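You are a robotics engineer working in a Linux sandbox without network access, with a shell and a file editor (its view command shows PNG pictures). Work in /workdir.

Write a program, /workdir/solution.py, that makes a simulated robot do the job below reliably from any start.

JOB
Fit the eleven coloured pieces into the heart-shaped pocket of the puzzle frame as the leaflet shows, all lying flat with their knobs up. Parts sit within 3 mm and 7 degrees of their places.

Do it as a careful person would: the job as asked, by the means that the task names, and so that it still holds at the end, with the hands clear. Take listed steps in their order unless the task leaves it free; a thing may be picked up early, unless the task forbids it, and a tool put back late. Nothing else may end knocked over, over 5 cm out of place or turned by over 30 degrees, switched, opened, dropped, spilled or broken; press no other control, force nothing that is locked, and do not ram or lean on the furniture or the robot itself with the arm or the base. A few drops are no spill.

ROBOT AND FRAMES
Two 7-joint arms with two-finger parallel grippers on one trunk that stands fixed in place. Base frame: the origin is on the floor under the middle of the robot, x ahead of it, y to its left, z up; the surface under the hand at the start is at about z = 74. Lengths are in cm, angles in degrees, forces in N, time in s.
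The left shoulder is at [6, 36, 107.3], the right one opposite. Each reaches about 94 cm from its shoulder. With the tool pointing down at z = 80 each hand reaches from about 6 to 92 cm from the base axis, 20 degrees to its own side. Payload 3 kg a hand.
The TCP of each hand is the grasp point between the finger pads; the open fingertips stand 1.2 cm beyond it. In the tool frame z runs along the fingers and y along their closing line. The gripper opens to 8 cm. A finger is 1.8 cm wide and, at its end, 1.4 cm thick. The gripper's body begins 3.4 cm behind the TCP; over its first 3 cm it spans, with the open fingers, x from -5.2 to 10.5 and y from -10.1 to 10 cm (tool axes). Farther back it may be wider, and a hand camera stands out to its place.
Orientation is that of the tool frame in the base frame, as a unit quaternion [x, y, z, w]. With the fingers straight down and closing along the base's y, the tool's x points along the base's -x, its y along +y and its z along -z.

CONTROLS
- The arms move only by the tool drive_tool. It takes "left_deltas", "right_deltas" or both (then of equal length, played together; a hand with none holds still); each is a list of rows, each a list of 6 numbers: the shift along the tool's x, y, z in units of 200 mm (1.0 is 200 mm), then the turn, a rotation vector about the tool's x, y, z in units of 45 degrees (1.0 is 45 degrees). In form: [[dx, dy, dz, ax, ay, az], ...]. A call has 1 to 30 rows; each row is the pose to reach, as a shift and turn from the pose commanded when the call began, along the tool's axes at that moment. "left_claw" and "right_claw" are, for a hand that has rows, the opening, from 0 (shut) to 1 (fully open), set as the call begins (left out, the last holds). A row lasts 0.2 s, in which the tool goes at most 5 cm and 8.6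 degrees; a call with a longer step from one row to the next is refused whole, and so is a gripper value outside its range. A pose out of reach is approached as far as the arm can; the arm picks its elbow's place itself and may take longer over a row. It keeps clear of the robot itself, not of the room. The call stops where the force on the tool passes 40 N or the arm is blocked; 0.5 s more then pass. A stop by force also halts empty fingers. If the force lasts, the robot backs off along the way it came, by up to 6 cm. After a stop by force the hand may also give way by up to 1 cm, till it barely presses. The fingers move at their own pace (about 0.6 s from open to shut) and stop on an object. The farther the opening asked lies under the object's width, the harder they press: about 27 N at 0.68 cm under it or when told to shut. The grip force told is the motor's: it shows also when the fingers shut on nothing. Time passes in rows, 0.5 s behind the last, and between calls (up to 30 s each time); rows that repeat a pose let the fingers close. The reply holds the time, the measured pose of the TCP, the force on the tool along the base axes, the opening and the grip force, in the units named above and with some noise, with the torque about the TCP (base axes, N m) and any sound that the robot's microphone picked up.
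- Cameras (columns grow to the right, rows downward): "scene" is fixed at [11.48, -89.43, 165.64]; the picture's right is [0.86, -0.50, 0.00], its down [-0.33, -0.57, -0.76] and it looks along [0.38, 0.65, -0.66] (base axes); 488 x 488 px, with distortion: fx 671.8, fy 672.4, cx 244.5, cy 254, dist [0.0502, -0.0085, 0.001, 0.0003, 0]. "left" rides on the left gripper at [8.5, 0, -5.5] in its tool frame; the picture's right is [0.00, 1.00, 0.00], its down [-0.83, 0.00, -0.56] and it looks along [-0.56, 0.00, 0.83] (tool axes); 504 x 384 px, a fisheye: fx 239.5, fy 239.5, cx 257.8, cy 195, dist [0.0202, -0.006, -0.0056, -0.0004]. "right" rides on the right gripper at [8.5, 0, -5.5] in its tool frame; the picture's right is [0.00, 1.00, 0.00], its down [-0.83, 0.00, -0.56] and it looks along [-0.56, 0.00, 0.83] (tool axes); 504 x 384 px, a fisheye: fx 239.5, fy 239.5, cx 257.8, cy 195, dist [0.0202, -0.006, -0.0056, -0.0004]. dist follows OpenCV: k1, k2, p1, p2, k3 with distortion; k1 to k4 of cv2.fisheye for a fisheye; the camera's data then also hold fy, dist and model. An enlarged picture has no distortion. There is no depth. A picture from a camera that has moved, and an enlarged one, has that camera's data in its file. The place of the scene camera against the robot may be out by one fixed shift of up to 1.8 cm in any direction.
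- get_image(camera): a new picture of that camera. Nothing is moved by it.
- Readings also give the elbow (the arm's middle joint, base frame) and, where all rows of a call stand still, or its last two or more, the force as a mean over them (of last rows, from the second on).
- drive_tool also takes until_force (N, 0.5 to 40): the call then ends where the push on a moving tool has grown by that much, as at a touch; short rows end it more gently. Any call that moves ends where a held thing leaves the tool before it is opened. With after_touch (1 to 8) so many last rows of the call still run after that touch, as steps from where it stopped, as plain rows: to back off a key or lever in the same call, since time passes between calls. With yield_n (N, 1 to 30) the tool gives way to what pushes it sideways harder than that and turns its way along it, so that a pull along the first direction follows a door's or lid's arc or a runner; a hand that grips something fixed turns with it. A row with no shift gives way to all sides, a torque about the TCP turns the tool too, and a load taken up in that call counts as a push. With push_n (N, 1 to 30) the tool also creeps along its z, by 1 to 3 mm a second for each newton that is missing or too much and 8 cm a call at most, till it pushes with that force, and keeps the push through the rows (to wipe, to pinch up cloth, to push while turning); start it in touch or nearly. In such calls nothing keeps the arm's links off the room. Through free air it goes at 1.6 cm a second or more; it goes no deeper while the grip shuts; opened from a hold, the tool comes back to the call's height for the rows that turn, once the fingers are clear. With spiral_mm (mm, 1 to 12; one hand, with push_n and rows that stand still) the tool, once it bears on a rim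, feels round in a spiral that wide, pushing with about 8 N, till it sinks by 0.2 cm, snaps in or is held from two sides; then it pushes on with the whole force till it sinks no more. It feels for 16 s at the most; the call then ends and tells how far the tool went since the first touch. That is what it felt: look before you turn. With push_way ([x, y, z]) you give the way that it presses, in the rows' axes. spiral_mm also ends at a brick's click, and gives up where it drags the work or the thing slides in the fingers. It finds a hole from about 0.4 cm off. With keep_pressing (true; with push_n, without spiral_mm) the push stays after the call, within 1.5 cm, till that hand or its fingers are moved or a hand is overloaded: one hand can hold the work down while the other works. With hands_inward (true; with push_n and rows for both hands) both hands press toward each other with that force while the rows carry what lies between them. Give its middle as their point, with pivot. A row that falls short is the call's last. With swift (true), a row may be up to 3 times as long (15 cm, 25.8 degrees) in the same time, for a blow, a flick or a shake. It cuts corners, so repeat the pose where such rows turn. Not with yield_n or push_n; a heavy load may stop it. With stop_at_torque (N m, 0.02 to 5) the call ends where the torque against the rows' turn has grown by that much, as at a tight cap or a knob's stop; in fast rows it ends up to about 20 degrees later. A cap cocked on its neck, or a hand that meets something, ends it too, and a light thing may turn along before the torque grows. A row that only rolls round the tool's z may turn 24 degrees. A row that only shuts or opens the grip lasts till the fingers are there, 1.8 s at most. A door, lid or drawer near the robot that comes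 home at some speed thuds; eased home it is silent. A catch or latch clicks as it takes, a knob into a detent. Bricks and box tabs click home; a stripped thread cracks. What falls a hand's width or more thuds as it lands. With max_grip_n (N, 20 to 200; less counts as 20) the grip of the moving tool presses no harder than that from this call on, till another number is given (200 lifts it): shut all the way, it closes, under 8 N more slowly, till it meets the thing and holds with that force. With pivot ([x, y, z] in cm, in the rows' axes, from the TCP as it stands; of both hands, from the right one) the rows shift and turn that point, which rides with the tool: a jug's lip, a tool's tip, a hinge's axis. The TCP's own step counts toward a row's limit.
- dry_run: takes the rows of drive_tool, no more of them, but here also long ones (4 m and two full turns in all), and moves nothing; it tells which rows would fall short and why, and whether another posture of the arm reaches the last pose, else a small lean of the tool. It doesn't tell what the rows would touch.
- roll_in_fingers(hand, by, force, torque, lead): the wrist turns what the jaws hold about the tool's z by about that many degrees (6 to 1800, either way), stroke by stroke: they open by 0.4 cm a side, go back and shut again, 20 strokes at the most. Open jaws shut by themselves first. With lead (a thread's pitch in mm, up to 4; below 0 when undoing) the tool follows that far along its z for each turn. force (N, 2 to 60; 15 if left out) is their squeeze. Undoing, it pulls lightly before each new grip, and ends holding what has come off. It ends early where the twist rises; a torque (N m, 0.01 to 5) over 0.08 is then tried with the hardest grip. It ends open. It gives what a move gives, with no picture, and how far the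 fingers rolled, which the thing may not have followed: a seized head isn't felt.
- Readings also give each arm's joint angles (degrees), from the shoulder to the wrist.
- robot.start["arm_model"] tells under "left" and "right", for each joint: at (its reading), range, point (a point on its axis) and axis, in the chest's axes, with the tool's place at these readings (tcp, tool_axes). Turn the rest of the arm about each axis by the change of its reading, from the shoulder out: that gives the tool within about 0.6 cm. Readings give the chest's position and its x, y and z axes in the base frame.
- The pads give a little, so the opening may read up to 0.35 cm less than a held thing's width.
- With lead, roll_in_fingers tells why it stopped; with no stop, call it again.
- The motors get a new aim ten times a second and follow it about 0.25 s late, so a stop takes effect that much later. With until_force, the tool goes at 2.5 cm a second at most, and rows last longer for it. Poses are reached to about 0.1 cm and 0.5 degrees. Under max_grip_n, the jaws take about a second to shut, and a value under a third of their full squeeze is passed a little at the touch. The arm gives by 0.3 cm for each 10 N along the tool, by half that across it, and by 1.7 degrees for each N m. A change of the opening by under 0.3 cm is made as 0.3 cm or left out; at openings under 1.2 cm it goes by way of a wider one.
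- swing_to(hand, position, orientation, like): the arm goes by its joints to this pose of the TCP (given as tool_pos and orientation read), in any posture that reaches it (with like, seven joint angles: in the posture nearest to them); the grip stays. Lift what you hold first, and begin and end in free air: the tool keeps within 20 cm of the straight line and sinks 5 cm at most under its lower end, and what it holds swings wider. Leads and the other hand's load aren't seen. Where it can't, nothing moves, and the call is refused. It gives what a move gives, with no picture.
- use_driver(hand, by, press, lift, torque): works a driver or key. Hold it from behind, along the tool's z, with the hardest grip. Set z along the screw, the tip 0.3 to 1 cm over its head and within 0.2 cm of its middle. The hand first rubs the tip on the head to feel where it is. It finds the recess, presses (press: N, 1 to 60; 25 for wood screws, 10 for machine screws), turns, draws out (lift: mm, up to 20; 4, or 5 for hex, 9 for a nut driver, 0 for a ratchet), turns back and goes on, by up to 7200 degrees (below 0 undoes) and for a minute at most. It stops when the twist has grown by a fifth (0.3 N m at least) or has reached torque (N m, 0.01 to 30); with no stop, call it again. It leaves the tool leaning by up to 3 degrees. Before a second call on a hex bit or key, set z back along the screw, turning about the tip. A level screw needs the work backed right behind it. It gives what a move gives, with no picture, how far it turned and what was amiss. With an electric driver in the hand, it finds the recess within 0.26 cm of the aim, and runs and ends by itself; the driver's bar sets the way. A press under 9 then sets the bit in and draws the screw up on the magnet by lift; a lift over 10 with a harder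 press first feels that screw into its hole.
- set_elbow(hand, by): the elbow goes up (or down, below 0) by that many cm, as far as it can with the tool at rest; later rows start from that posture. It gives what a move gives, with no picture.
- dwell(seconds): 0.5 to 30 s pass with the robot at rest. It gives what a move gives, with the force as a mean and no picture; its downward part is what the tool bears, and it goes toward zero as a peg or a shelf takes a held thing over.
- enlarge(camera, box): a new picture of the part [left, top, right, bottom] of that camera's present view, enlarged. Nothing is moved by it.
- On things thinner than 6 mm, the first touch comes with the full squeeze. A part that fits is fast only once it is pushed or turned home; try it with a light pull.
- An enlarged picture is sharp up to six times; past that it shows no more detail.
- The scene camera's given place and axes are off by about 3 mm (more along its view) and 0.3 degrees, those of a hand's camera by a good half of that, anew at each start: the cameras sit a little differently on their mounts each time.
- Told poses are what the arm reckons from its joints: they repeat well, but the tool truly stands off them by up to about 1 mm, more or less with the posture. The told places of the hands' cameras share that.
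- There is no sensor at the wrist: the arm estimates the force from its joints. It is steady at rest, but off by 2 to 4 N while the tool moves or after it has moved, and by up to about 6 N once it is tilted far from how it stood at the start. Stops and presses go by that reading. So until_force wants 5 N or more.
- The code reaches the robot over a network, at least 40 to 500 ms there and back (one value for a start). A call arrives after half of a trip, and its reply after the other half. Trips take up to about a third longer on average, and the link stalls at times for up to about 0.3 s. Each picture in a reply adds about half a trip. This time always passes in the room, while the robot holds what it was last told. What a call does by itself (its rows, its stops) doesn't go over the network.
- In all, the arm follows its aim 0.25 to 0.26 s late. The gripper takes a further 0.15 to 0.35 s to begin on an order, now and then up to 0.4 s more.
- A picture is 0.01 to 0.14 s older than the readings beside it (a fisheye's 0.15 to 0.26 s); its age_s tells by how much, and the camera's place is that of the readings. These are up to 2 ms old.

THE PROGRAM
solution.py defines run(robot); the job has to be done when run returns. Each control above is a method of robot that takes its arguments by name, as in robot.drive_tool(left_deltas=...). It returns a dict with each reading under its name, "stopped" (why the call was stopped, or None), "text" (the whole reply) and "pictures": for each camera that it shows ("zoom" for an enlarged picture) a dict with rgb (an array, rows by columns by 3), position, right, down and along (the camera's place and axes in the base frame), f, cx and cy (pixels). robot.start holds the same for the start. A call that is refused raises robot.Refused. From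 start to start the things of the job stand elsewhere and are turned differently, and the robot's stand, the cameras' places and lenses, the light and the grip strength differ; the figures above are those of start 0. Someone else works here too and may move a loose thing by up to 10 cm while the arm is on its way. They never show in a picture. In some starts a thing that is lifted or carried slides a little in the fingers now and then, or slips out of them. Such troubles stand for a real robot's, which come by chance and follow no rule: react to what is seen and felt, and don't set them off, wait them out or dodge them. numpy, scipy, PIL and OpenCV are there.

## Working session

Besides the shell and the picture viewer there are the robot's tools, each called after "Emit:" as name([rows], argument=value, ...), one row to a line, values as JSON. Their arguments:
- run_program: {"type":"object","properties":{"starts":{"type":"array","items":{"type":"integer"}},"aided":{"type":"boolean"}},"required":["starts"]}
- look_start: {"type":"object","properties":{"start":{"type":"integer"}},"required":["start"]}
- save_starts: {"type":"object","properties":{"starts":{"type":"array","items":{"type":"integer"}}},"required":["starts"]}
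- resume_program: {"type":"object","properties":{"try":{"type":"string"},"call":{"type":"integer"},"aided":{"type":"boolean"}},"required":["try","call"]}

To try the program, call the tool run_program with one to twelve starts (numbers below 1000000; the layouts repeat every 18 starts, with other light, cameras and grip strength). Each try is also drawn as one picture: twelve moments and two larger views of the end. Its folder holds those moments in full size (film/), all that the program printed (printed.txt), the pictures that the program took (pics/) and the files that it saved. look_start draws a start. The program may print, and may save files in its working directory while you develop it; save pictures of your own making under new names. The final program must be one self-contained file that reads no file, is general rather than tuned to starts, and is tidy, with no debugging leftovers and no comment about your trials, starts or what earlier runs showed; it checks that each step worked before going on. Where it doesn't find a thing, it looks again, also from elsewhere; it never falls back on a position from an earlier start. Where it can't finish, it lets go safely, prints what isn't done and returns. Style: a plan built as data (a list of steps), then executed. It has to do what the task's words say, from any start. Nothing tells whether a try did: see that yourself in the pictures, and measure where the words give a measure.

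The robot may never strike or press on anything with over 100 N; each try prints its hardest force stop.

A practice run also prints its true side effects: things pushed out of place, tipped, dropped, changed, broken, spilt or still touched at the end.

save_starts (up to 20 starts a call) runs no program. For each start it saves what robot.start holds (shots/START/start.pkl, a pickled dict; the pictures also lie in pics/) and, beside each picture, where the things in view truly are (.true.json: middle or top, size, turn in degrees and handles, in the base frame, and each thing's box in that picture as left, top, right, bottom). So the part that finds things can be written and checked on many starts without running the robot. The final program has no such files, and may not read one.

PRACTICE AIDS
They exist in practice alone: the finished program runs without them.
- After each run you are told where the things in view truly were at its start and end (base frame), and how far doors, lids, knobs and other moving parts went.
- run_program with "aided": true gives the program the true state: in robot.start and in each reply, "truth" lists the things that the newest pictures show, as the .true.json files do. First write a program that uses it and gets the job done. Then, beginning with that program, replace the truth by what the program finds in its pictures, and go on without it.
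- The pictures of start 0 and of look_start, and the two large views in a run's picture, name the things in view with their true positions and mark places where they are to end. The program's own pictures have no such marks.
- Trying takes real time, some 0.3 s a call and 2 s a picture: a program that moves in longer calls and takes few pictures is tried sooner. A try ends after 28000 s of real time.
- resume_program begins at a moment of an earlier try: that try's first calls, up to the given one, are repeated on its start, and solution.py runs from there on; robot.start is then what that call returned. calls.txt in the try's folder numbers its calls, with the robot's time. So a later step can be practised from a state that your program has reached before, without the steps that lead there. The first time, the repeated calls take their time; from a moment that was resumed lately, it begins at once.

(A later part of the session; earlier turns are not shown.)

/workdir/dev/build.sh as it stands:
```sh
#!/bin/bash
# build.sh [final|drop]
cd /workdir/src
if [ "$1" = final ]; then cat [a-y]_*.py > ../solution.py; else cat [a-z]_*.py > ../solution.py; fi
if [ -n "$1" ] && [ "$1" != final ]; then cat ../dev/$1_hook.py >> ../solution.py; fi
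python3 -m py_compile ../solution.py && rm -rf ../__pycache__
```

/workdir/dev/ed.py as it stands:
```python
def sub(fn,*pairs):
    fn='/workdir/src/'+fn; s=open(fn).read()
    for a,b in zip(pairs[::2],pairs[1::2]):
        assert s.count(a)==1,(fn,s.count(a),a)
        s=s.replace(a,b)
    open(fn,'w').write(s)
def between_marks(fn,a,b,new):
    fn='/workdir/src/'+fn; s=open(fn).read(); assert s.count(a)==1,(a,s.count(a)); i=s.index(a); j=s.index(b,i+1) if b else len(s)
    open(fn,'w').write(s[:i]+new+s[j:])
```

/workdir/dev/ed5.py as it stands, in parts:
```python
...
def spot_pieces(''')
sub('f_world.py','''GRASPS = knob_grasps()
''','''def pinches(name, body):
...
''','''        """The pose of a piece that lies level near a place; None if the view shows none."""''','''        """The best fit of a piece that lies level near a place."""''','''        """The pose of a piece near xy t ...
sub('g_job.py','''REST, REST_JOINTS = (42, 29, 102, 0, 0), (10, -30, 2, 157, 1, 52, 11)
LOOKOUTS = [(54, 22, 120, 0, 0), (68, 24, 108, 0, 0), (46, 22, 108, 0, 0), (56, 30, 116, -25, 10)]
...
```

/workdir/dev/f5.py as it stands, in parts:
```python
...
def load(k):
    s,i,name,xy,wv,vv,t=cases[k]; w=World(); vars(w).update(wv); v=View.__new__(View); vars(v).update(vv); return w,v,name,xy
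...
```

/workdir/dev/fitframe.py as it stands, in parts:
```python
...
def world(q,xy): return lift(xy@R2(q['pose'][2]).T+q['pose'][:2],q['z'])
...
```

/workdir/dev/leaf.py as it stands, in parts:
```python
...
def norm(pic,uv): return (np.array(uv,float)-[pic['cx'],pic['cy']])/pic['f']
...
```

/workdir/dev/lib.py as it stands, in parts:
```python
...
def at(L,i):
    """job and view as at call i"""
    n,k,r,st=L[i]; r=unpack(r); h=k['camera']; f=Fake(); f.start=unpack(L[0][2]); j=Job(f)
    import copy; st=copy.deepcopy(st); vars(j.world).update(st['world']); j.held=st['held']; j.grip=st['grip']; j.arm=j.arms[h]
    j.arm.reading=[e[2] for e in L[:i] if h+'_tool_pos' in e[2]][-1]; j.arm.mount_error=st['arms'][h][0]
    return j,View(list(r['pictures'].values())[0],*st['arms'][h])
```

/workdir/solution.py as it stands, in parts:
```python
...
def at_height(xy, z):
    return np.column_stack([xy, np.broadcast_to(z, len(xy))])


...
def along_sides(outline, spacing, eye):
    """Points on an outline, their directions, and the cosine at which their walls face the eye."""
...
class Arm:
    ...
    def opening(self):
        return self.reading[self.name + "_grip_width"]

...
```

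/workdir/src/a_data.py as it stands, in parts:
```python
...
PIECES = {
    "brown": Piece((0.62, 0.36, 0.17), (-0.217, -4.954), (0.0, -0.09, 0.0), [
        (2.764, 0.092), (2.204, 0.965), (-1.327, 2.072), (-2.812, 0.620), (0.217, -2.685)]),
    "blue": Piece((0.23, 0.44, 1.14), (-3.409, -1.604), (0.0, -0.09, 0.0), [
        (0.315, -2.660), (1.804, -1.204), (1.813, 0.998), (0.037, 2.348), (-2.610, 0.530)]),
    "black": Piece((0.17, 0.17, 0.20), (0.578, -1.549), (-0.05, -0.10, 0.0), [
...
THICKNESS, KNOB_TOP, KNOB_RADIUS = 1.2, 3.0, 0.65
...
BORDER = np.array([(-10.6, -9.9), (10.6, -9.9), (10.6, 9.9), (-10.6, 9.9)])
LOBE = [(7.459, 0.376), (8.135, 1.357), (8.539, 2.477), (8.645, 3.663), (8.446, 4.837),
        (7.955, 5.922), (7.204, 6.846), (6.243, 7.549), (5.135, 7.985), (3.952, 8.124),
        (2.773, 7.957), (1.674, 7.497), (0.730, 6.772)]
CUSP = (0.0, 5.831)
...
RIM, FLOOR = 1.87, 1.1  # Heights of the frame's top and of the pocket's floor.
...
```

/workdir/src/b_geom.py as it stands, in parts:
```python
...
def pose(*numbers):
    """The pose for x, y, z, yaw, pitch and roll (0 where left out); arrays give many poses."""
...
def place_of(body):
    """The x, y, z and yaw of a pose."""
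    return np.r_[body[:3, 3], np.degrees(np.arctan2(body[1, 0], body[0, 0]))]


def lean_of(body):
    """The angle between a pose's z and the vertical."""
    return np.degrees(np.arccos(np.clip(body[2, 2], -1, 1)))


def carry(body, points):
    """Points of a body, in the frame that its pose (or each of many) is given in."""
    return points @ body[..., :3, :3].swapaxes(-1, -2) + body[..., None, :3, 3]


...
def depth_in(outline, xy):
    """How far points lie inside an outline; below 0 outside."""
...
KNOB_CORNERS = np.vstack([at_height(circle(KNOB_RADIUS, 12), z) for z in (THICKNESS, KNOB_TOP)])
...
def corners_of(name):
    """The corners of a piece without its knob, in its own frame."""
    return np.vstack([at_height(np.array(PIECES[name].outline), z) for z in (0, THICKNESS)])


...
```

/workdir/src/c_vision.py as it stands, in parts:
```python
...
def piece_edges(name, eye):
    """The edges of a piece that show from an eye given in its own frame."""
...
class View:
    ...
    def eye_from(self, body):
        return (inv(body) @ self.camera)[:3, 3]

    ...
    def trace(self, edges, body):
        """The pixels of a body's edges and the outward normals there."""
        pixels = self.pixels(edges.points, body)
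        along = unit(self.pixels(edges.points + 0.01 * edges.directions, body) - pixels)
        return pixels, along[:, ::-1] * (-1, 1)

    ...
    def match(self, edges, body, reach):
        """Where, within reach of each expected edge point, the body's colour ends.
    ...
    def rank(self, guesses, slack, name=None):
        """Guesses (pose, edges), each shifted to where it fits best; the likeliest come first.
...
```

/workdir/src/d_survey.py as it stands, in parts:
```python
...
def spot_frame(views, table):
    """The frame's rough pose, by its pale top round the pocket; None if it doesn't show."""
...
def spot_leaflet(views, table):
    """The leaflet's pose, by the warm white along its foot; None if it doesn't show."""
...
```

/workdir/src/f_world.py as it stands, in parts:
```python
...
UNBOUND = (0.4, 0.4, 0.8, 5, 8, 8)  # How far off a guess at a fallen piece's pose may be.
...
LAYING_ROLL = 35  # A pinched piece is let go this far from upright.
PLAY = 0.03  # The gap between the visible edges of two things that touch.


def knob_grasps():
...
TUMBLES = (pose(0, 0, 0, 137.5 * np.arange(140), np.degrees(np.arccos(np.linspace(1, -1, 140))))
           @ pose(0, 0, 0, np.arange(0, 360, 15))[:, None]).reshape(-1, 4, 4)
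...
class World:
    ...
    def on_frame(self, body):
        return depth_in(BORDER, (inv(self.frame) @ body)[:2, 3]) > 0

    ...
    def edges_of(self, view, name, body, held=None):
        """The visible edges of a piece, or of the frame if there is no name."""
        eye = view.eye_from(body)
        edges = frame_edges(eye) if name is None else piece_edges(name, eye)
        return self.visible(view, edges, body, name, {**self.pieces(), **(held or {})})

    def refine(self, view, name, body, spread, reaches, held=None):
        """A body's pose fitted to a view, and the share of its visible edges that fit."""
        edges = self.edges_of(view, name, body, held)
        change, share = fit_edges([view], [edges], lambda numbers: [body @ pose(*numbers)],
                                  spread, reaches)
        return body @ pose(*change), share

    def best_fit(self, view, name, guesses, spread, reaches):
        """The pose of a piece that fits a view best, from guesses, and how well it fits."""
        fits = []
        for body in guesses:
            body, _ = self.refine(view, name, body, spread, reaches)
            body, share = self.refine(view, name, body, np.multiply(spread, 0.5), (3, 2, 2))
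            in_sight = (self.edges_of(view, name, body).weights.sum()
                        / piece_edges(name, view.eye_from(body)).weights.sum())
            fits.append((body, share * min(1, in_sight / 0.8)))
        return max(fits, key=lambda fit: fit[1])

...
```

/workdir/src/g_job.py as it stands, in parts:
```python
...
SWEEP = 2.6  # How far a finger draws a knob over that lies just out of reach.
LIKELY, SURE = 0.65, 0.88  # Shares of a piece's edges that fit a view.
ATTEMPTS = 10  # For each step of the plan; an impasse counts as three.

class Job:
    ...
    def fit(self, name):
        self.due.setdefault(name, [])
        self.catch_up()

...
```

```bash
cd /workdir/runs; grep -E "SHIFT|MISHAP|STOP|identify_fallen|pinch|best_fit|set_down|choose_spot|survey" 019_start7/trace.txt | cut -c1-130 | head -70; grep -B6 -A4 "isn't where it was" 019_start28/trace.txt | grep -A4 -B6 "purple piece" | cut -c1-160
```

```text
   5.1 #16 survey [ 71.27   4.3   74.   -97.05] [86.5  -2.25 74.    4.  ] [-51.7   60.37] bro(60 29 -75) blu(51 1 153) bla(56 42 -
  85.2 SHIFT brown 8 [  63.93    1.54   73.96 -101.17]
  88.1 #53 MISHAP the frame isn't where it was
  88.1 #55 choose_spot [  40.     10.     73.96 -101.29]
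 113.4 #61 set_down False
 137.8 #71 identify_fallen brown [40.55 10.79] [  39.86    9.84   73.39 -101.41] lean 0.9 share 0.87
 174.4 #74 identify_fallen brown [39.86  9.84] [  40.04   10.02   73.93 -101.64] lean 1.7 share 0.96
 174.4 #74 survey [ 71.44   4.26  73.96 -96.76] [86.5  -2.25 73.96  4.  ] [-51.7   60.37] blu(51 1 153) bla(56 42 -119) pin(81 43 
 263.5 SHIFT blue 0.6 [ 70.96   4.74  74.04 -97.1 ]
 268.1 #116 MISHAP the frame isn't where it was
 268.1 #118 choose_spot [ 45.     0.    73.96 -97.01]
 293.8 #124 set_down False
 315.6 #134 identify_fallen blue [44.98  0.06] [ 45.03   0.04  73.87 -96.6 ] lean 0.5 share 0.99
 315.6 #134 survey [ 71.44   4.25  73.96 -96.77] [86.75 -2.5  73.96  4.  ] [-51.7   60.37] bla(56 42 -119) pin(81 43 93) ora(54 -2
 370.8 #147 MISHAP the blue piece isn't in the fingers as it should be
 383.0 #156 survey [ 71.42   4.27  73.96 -96.79] [86.5  -2.25 73.96  4.  ] [-51.7   60.37] blu(52 5 -98) bla(56 42 -119) pin(81 43
 458.9 SHIFT black 1.5 [ 69.91   4.24  73.92 -95.04]
 462.3 #203 MISHAP the frame isn't where it was
 462.3 #205 choose_spot [  42.5    -2.5    73.96 -174.9 ]
 488.0 #211 set_down False
 512.5 #222 identify_fallen black [42.44 -2.48] [  42.49   -2.48   73.99 -175.07] lean 0.3 share 0.98
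 512.5 #222 survey [ 71.42   4.28  73.96 -96.77] [86.5  -2.25 73.96  4.  ] [-51.7   60.37] pin(81 43 93) ora(54 -28 16) whi(94 28 
 668.9 SHIFT orange 4 [  69.73    0.65   73.96 -100.98]
 679.3 #302 MISHAP the frame isn't where it was
 679.3 #304 choose_spot [42.5   0.   73.96 59.1 ]
 703.0 #310 set_down False
 726.0 #320 identify_fallen orange [42.52 -0.05] [42.41  0.01 73.91 59.08] lean 0.3 share 0.86
 749.8 #323 identify_fallen orange [42.41  0.01] [42.52  0.07 73.96 58.93] lean 1.9 share 0.95
 749.8 #323 survey [ 71.44   4.25  73.96 -96.79] [86.5  -2.25 73.96  4.  ] [-51.7   60.37] whi(94 28 -11) gre(60 -18 -36) pur(76 -
 845.1 #372 choose_spot [ 47.5    0.    73.96 125.07]
 868.3 #379 set_down False
 927.9 SHIFT green 2.5 [ 70.66   1.83  73.92 -97.93]
 931.1 #420 MISHAP the frame isn't where it was
 931.1 #422 choose_spot [ 45.     0.    73.96 -97.94]
 951.6 #428 set_down False
 971.2 #438 identify_fallen green [44.87 -0.13] [ 45.04  -0.03  73.84 -97.68] lean 2.6 share 0.97
 971.2 #438 survey [ 71.45   4.24  73.96 -96.78] [86.5  -2.25 73.96  4.  ] [-51.7   60.37] pur(76 -35 46) tea(43 21 101) yel(71 -2
1097.8 SHIFT teal 10 [  61.79    1.57   74.01 -103.44]
1103.5 #510 MISHAP the frame isn't where it was
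1103.5 #512 choose_spot [  40.     17.5    73.96 -103.42]
1128.7 #518 set_down False
1152.5 #529 identify_fallen teal [40.   17.52] [ 39.98  17.79  74.27 165.19] lean 129.1 share 0.95
1152.5 #529 survey [ 71.44   4.23  73.96 -96.77] [86.75 -2.5  73.96  4.  ] [-51.7   60.37] yel(71 -23 168) red(75 26 168) tea(40 1
1203.3 #539 choose_pinch teal right [ 40.16  16.67  75.86 168.45  -0.    -0.  ] 4.387133952597771
1207.6 #541 best_fit teal [ 39.7   17.86  73.51 163.01] lean 132.5 share 0.29
1207.6 #541 MISHAP the teal piece isn't where it was
1237.7 #552 identify_fallen teal [39.99 17.53] [  40.01   17.66   74.17 -103.37] lean 0.2 share 0.90
1237.7 #552 survey [ 71.43   4.28  73.96 -96.77] [86.5  -2.25 73.96  4.  ] [-51.7   60.37] yel(71 -23 168) red(75 26 168) tea(40 1
1392.9 SHIFT red 1.0 [ 70.5    4.77  74.   -97.46]
1397.0 #631 MISHAP the frame isn't where it was
1397.0 #633 choose_spot [45.    0.   73.96 22.6 ]
1428.6 #641 set_down False
1455.3 #651 identify_fallen red [45.03  0.09] [44.94  0.03 73.81 22.63] lean 2.0 share 0.93
1455.3 #651 survey [ 71.44   4.3   73.96 -96.76] [86.5  -2.25 73.96  4.  ] [-51.7   60.37] red(45 0 23)
1532.8 SHIFT check 6 [ 65.89   1.93  73.89 -90.35]
1537.5 #690 MISHAP the frame isn't where it was
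1547.7 #695 survey [ 71.41   4.32  73.96 -96.76] [86.5  -2.25 73.96  4.  ] [-51.7   60.37] 
 935.8 #418 steer h 0.15 [-0.23  0.06 -0.51  0.21] [-1.1, 0.2, -0.4]
 937.5 #419 steer h 0.05 [-0.24  0.07  0.39 -0.3 ] [-1.1, 0.2, -0.7]
 937.5 #419 lower_in green (0, 0, 0) True
 940.8 #422 inspect_pocket [  68.55   -2.65   74.09 -179.49] bro(1.0 0.7 -0.1|91) blu(1.1 -0.6 -0.1|97) bla(1.9 -0.0 -0.0|76) pin(0.9 0.5 -0.1|99) ora(1.3 -1.4 
 947.2 #425 choose_grasp purple right 0.0 [ 66.37 -22.22  76.65  91.89  -0.    -0.  ] [62.16 -7.49 77.84 55.51 -0.   -0.  ]
 950.7 #427 identify purple [ 68.57 -24.08  74.    35.54] share 0.15
 950.7 #427 MISHAP the purple piece isn't where it was
 961.2 #434 survey [  68.44   -2.47   74.   -179.06] [ 83.5  -20.75  74.     3.  ] [-68.38  45.  ] pur(73 -29 -144) tea(54 12 -78) yel(77 -39 -125) red(75 17 14
 974.9 #439 inspect_pocket [  68.53   -2.51   73.98 -179.09] bro(0.7 0.3 -0.1|92) blu(0.4 -0.4 0.1|92) bla(-0.6 -0.4 -0.1|77) pin(0.6 -0.1 -0.1|91) ora(0.9 -1.0
 979.9 #442 inspect_pocket [  68.47   -2.53   73.96 -179.03] bro(-0.1 0.1 1.0|76) blu(0.1 -0.5 0.2|78) bla(-0.7 0.0 0.1|66) pin(0.5 0.1 -0.2|95) ora(0.7 -1.1 0.
 979.9 #443 choose_grasp purple right 0.0 [ 72.53 -29.36  76.65  60.61  -0.    -0.  ] [62.13 -7.43 77.71 25.97 -0.   -0.  ]
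```

```bash
cd /workdir/dev; cat lib.py; python3 - <<'E'
exec(open('ed.py').read())
between_marks('f_world.py','    def best_fit(self',None,'''    def sunk(self, name, body):
        """How deep a piece at this pose would be in the table or in the frame's base."""
        points = carry(inv(self.frame) @ body, np.vstack([corners_of(name), KNOB_CORNERS]))
        in_frame = np.minimum(FLOOR - points[:, 2], depth_in(BORDER, points[:, :2]))
        return max(0, in_frame.max(), -points[:, 2].min())

    def best_fit(self, view, name, guesses, spread, reaches):
        """The pose of a piece that fits a view best, from guesses, and how well it fits."""
        fits = []
        for body in guesses:
            body, _ = self.refine(view, name, body, spread, reaches)
            body, share = self.refine(view, name, body, np.multiply(spread, 0.5), (3, 2, 2))
            in_sight = (self.edges_of(view, name, body).weights.sum()
                        / piece_edges(name, view.eye_from(body)).weights.sum())
            share *= min(1, in_sight / 0.8) * np.clip(1.25 - self.sunk(name, body) / 2, 0, 1)
            fits.append((body, share))
        return max(fits, key=lambda fit: fit[1])

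    def identify(self, view, name, place):
        """The best fit of a piece that lies level near a place."""
        guesses = pose(*place, np.arange(0, 360, 5))
        ranked = view.rank([(body, self.edges_of(view, name, body)) for body in guesses], 0.22)
        give = 0.06 * (view.eye[2] < self.table + 25)  # Only a near view tells the height.
        return self.best_fit(view, name, ranked[:5], (0.3, 0.3, give, 4), (8, 5, 3))

    def identify_fallen(self, view, name, xy):
        """The best fit of a piece that lies any way up near xy."""
        level = self.identify(view, name, (*xy, self.table))
        if level[1] > SURE and not self.on_frame(level[0]):
            return level
        ground = self.table + 1.5 * self.on_frame(pose(*xy, self.table))
        lowest = carry(TUMBLES, np.vstack([corners_of(name), KNOB_CORNERS]))[..., 2].min(1)
        guesses = [(body, piece_edges(name, view.eye_from(body)))
                   for body in pose(*xy, ground - lowest) @ TUMBLES]
        ranked = view.rank(guesses, 0.35, name)
        return self.best_fit(view, name, ranked[:60], UNBOUND, (12, 8, 5, 3))
''')
sub('g_job.py','LIKELY, SURE = 0.65, 0.88  # Shares of a piece\'s edges that fit a view.\n','')
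sub('f_world.py','PLAY = 0.03  # The gap between the visible edges of two things that touch.\n','PLAY = 0.03  # The gap between the visible edges of two things that touch.\nLIKELY, SURE = 0.65, 0.88  # Shares of a piece\'s edges that fit a view.\n')
E
./build.sh
cat > f9.py <<'E'
exec(open('lib.py').read())
import re,sys,time
for run in sys.argv[1:]:
    L=pickle.load(open(f'/workdir/runs/{run}/log.pkl','rb'))
    for line in open(f'/workdir/runs/{run}/trace.txt'):
        m=re.match(r'\s*[\d.]+ #(\d+) identify_fallen (\w+) \[(.*?)\] \[(.*?)\] lean ([\d.]+) share ([\d.]+)',line)
        if not m or float(m[6])<0.6: continue
        job,view=at(L,int(m[1])); t=time.time()
        b,s=job.world.identify_fallen(view,m[2],np.array(m[3].split(),float))
        old=np.array(m[4].split(),float); same=abs(float(m[5])-lean_of(b))<5 and norm(old[:3]-b[:3,3])<.5
        print(run[4:],m[1],m[2],'old',m[5],m[6],'new %.1f %.2f'%(lean_of(b),s),'sunk %.2f'%job.world.sunk(m[2],b),'%.0fs'%(time.time()-t),'' if same else ('DIFF',old,place_of(b).round(1)),flush=True)
E
(python3 f9.py 019_start7 017_start16 017_start1 > o1.txt 2>&1 &); timeout 570 python3 f9.py 017_start23 017_start24 > o2.txt 2>&1; cat o1.txt o2.txt
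```

```text
import glob,pickle,sys,time
for _f in sorted(glob.glob('/workdir/src/[a-y]_*.py')): exec(compile(open(_f).read(),_f,'exec'))
np.set_printoptions(suppress=True,precision=3,linewidth=200)
SZ={(4.0,4.8):'black',(4.2,4.8):'pink',(4.3,6.3):'purple',(4.4,5.1):'red',(4.5,5.0):'blue',(4.7,4.6):'teal',(4.7,5.7):'yellow',(5.2,4.8):'orange',(5.3,4.5):'white',(5.6,4.8):'brown',(6.3,4.5):'green'}
def named(tr):
    return {(SZ.get(tuple(t['size'][:2]),'?') if t['name']=='puzzle piece' else t['name']):t for t in tr}
def true_pose(n,t):
    o=np.array(PIECES[n].outline); c=(o.min(0)+o.max(0))/2
    return pose(*t['centre'][:2],t['centre'][2]-1.5,t['yaw'])@pose(*-c)
def overlay(view,items,zoom=2,crop=None):
    im=cv2.resize(view.rgb.astype(np.uint8),None,fx=zoom,fy=zoom,interpolation=cv2.INTER_CUBIC)
    for edges,body in items:
        if not len(edges.points): continue
        uv,n=view.trace(edges,body); m,_,w=view.match(edges,body,2.5); r=((m-uv)*n).sum(1)
        for p,ww,rr in zip(uv,w,r):
            c=(255,0,0) if ww==0 else (0,255,0) if abs(rr)<1.3 else (255,255,0)
            cv2.circle(im,tuple(int(v) for v in ((p+.5)*zoom-.5)*8),10,c,-1,cv2.LINE_AA,3)
    return im
def sheet(ims,n,fn='/workdir/dev/t.png'):
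    h=max(i.shape[0] for i in ims); w=max(i.shape[1] for i in ims)
    ims=[cv2.copyMakeBorder(i,0,h-i.shape[0],0,w-i.shape[1],cv2.BORDER_CONSTANT) for i in ims]
    while len(ims)%n: ims.append(np.zeros_like(ims[0]))
    cv2.imwrite(fn,np.vstack([np.hstack(ims[i:i+n]) for i in range(0,len(ims),n)])[...,::-1])
def unpack(r):
    r=dict(r)
    if r.get('pictures'): r['pictures']={c:dict(p,rgb=cv2.imdecode(p['rgb'],1)) for c,p in r['pictures'].items()}
    return r
def loadlog(run): return pickle.load(open(glob.glob(f'/workdir/runs/{run}*/log.pkl')[0],'rb'))
class Fake:
    class Refused(Exception): pass
def at(L,i):
    """job and view as at call i"""
    n,k,r,st=L[i]; r=unpack(r); h=k['camera']; f=Fake(); f.start=unpack(L[0][2]); j=Job(f)
    import copy; st=copy.deepcopy(st); vars(j.world).update(st['world']); j.held=st['held']; j.grip=st['grip']; j.arm=j.arms[h]
    j.arm.reading=[e[2] for e in L[:i] if h+'_tool_pos' in e[2]][-1]; j.arm.mount_error=st['arms'][h][0]
    return j,View(list(r['pictures'].values())[0],*st['arms'][h])
start7 71 brown old 0.9 0.87 new 0.0 0.96 sunk 0.00 1s ('DIFF', array([  39.86,    9.84,   73.39, -101.41]), array([  40.1,   10. ,   74. , -101.7]))
start7 74 brown old 1.7 0.96 new 0.0 0.96 sunk 0.01 1s 
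start7 134 blue old 0.5 0.99 new 0.0 1.00 sunk 0.03 1s 
start7 222 black old 0.3 0.98 new 0.0 0.98 sunk 0.00 1s 
start7 320 orange old 0.3 0.86 new 0.0 0.93 sunk 0.01 1s 
start7 323 orange old 1.9 0.95 new 0.0 0.91 sunk 0.00 1s 
start7 438 green old 2.6 0.97 new 0.0 0.96 sunk 0.00 1s 
start7 529 teal old 129.1 0.95 new 0.0 0.91 sunk 0.00 1s ('DIFF', array([ 39.98,  17.79,  74.27, 165.19]), array([  40. ,   17.6,   74. , -103.4]))
start7 552 teal old 0.2 0.90 new 0.2 0.90 sunk 0.00 39s 
start7 651 red old 2.0 0.93 new 0.0 0.99 sunk 0.00 1s 
start16 95 blue old 20.7 0.98 new 20.7 0.98 sunk 0.00 38s 
start16 197 pink old 0.8 0.99 new 0.8 0.99 sunk 0.00 37s 
start16 249 orange old 1.1 0.99 new 1.1 0.99 sunk 0.00 40s 
start16 381 white old 124.9 0.97 new 124.9 0.97 sunk 0.00 38s 
start16 461 green old 13.2 0.93 new 13.2 0.93 sunk 0.08 38s 
start16 529 purple old 152.0 0.99 new 14.1 0.99 sunk 0.23 37s ('DIFF', array([ 69.51, -16.12,  76.41, -23.47]), array([ 69.6, -16.3,  75.3, -77.5]))
start16 543 purple old 13.6 0.89 new 13.6 0.89 sunk 0.07 37s 
start16 669 yellow old 136.0 0.91 new 136.0 0.91 sunk 0.01 38s 
start16 762 red old 18.8 0.95 new 18.8 0.95 sunk 0.00 34s 
start1 94 blue old 6.0 0.99 new 6.0 0.99 sunk 0.00 18s 
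start1 166 black old 2.8 0.94 new 0.0 0.95 sunk 0.00 0s 
start1 228 pink old 26.3 0.85 new 26.3 0.85 sunk 0.08 18s 
start1 231 pink old 119.3 0.88 new 24.8 0.88 sunk 0.17 18s ('DIFF', array([68.3 ,  0.13, 74.42, 97.91]), array([ 67.6,   0.3,  75.7, -58.7]))
start1 235 pink old 26.5 0.96 new 26.4 0.97 sunk 0.20 18s 
start1 307 orange old 17.5 0.93 new 17.5 0.93 sunk 0.03 18s 
start1 520 teal old 6.1 0.96 new 6.1 0.96 sunk 0.00 18s 
start1 621 red old 2.1 0.97 new 0.0 0.95 sunk 0.00 0s 
start23 91 blue old 1.6 0.97 new 1.6 0.97 sunk 0.06 45s 
start23 145 black old 0.3 0.89 new 0.3 0.89 sunk 0.00 37s 
start23 200 pink old 1.6 0.96 new 1.6 0.96 sunk 0.00 37s 
start23 252 orange old 18.0 0.97 new 18.2 0.97 sunk 0.19 40s 
start23 349 green old 124.0 0.98 new 124.0 0.98 sunk 0.06 41s 
start23 418 purple old 125.8 1.00 new 125.5 1.00 sunk 0.00 38s 
start23 499 teal old 7.8 0.99 new 7.8 0.99 sunk 0.00 36s 
start23 569 yellow old 17.7 0.96 new 17.7 0.96 sunk 0.00 37s 
start24 118 blue old 0.7 0.94 new 0.8 0.95 sunk 0.00 36s 
start24 198 pink old 103.9 0.61 new 103.9 0.61 sunk 0.00 35s 
start24 201 pink old 89.2 0.94 new 89.2 0.94 sunk 0.00 19s 
start24 273 orange old 24.1 0.98 new 24.1 0.97 sunk 0.07 18s 
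start24 343 white old 17.4 0.99 new 17.4 0.99 sunk 0.12 18s 
start24 437 purple old 131.2 0.93 new 48.6 0.90 sunk 0.07 18s ('DIFF', array([ 76.06, -18.69,  75.78, -69.17]), array([  76.1,  -17.8,   75.3, -138. ]))
start24 473 purple old 124.0 1.00 new 124.0 0.99 sunk 0.00 18s 
start24 617 yellow old 25.6 0.95 new 25.6 0.95 sunk 0.03 19s 
start24 710 red old 38.8 0.99 new 38.8 0.99 sunk 0.00 19s 
```

```bash
cd /workdir/dev; cat > g6.py <<'E'
exec(open('lib.py').read())
_bm=best_match; S=[]
def best_match(*a):
    r=_bm(*a); S.append(r[0]); return r
for d in sorted(sum([glob.glob(f'/workdir/runs/{p}_*') for p in sys.argv[1:]],[])):
    L=pickle.load(open(d+'/log.pkl','rb'))
    idx=[i for i,e in enumerate(L) if e[0]=='get_image']; out=[]
    for pair in (idx[:2],idx[-2:])[:1+(len(idx)>2)]:
        views=[at(L,i)[1] for i in pair]; S.clear(); lf=spot_leaflet(views,74); spot_frame(views,74); out.append('leaf %.2f frame %.2f'%tuple(S))
    print(d[-11:],len(idx)//2,out,views[0].rgb.mean((0,1)).round(),flush=True)
E
python3 g6.py 013 018 019
```

```text
013_start36 1 ['leaf 0.87 frame 0.91'] [119. 118. 140.]
013_start38 1 ['leaf 0.90 frame 0.85'] [100. 107. 130.]
013_start39 6 ['leaf 0.83 frame 0.88', 'leaf 0.83 frame 0.84'] [134. 126. 142.]
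013_start40 1 ['leaf 0.90 frame 0.85'] [103. 106. 127.]
013_start41 2 ['leaf 0.87 frame 0.89', 'leaf 0.86 frame 0.89'] [124. 121. 143.]
013_start43 2 ['leaf 0.92 frame 0.90', 'leaf 0.90 frame 0.90'] [ 98.  97. 117.]
013_start44 1 ['leaf 0.89 frame 0.87'] [ 98.  99. 121.]
013_start45 1 ['leaf 0.94 frame 0.88'] [ 93.  95. 111.]
013_start46 1 ['leaf 0.91 frame 0.89'] [150. 154. 186.]
013_start47 1 ['leaf 0.86 frame 0.79'] [131. 124. 145.]
013_start48 1 ['leaf 0.88 frame 0.90'] [111. 113. 139.]
013_start49 1 ['leaf 0.86 frame 0.87'] [ 95.  96. 118.]
018_start24 1 ['leaf 0.89 frame 0.85'] [111. 107. 127.]
018_start50 1 ['leaf 0.90 frame 0.88'] [119. 124. 151.]
018_start51 3 ['leaf 0.87 frame 0.84', 'leaf 0.88 frame 0.79'] [115. 119. 145.]
018_start52 2 ['leaf 0.89 frame 0.91', 'leaf 0.89 frame 0.91'] [111. 111. 134.]
018_start53 2 ['leaf 0.89 frame 0.92', 'leaf 0.89 frame 0.92'] [126. 126. 154.]
018_start54 3 ['leaf 0.85 frame 0.90', 'leaf 0.86 frame 0.90'] [111. 108. 123.]
018_start55 2 ['leaf 0.92 frame 0.94', 'leaf 0.92 frame 0.91'] [136. 136. 158.]
018_start60 4 ['leaf 0.83 frame 0.80', 'leaf 0.89 frame 0.72'] [118. 120. 144.]
019_start28 10 ['leaf 0.90 frame 0.84', 'leaf 0.91 frame 0.76'] [121. 121. 149.]
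/019_start7 11 ['leaf 0.85 frame 0.91', 'leaf 0.85 frame 0.86'] [123. 111. 124.]
```

```bash
cd /workdir/dev; ./build.sh final; awk 'length>100{print FILENAME":"FNR": "$0}' ../src/[a-y]_*.py; python3 -m pyflakes ../solution.py 2>&1 | head; grep -n "share > 0\|share < 0" ../solution.py
```

```text
../src/a_data.py:87: NOTCH = np.array([CUSP, LOBE[-1], (-LOBE[-1][0], LOBE[-1][1])])  # The rim's point between the lobes.
../src/f_world.py:23:     """Tool poses that take a tipped piece by the part over its knob, their costs and the opening."""
../src/f_world.py:25:     points = carry(body, np.vstack([KNOB_CORNERS, at_height(outline, 0), at_height(outline, THICKNESS)]))
../src/g_job.py:147:                 places += [self.last_seen[name], *carry(world.frame, at_height(BORDER / 2, 0))[:, :2]]
../src/g_job.py:230:         """Measure the frame and the pieces in it anew; gives the pieces that are seen to lie flat."""
python3.13: No module named pyflakes
1152:            if share > 0.5:
1244:        if share < 0.85:
1257:        if share < 0.6:
1264:            if share > 0.6:
1309:        if share < 0.8:
1321:        if share > 0.55:
1323:        return share > 0.55
1469:        if share < 0.7:
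```

```bash
cd /workdir/dev; python3 - <<'E'
exec(open('ed.py').read())
sub('a_data.py','''NOTCH = np.array([CUSP, LOBE[-1], (-LOBE[-1][0], LOBE[-1][1])])  # The rim's point between the lobes.''',
'''NOTCH = np.array([CUSP, LOBE[-1], (-LOBE[-1][0], LOBE[-1][1])])  # The rim between the lobes.''')
sub('f_world.py','''    """Tool poses that take a tipped piece by the part over its knob, their costs and the opening."""
    outline = along_sides(PIECES[name].outline, 0.2, np.zeros(3))[0]
    points = carry(body, np.vstack([KNOB_CORNERS, at_height(outline, 0), at_height(outline, THICKNESS)]))
''','''    """Tool poses that take a tipped piece above its knob, their costs and the opening."""
    outline = along_sides(PIECES[name].outline, 0.2, np.zeros(3))[0]
    faces = [at_height(outline, z) for z in (0, THICKNESS)]
    points = carry(body, np.vstack([KNOB_CORNERS, *faces]))
''')
sub('g_job.py','''                places += [self.last_seen[name], *carry(world.frame, at_height(BORDER / 2, 0))[:, :2]]
''','''                quarters = carry(world.frame, at_height(BORDER / 2, 0))[:, :2]
                places += [self.last_seen[name], *quarters]
''','''"""Measure the frame and the pieces in it anew; gives the pieces that are seen to lie flat."""''','''"""Measure the frame and the pieces in it anew; gives those that are seen to lie flat."""''')
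E
./build.sh final; cp ../solution.py good_020.py; awk 'length>100' ../solution.py; ./build.sh
```

```text
(no output)
```

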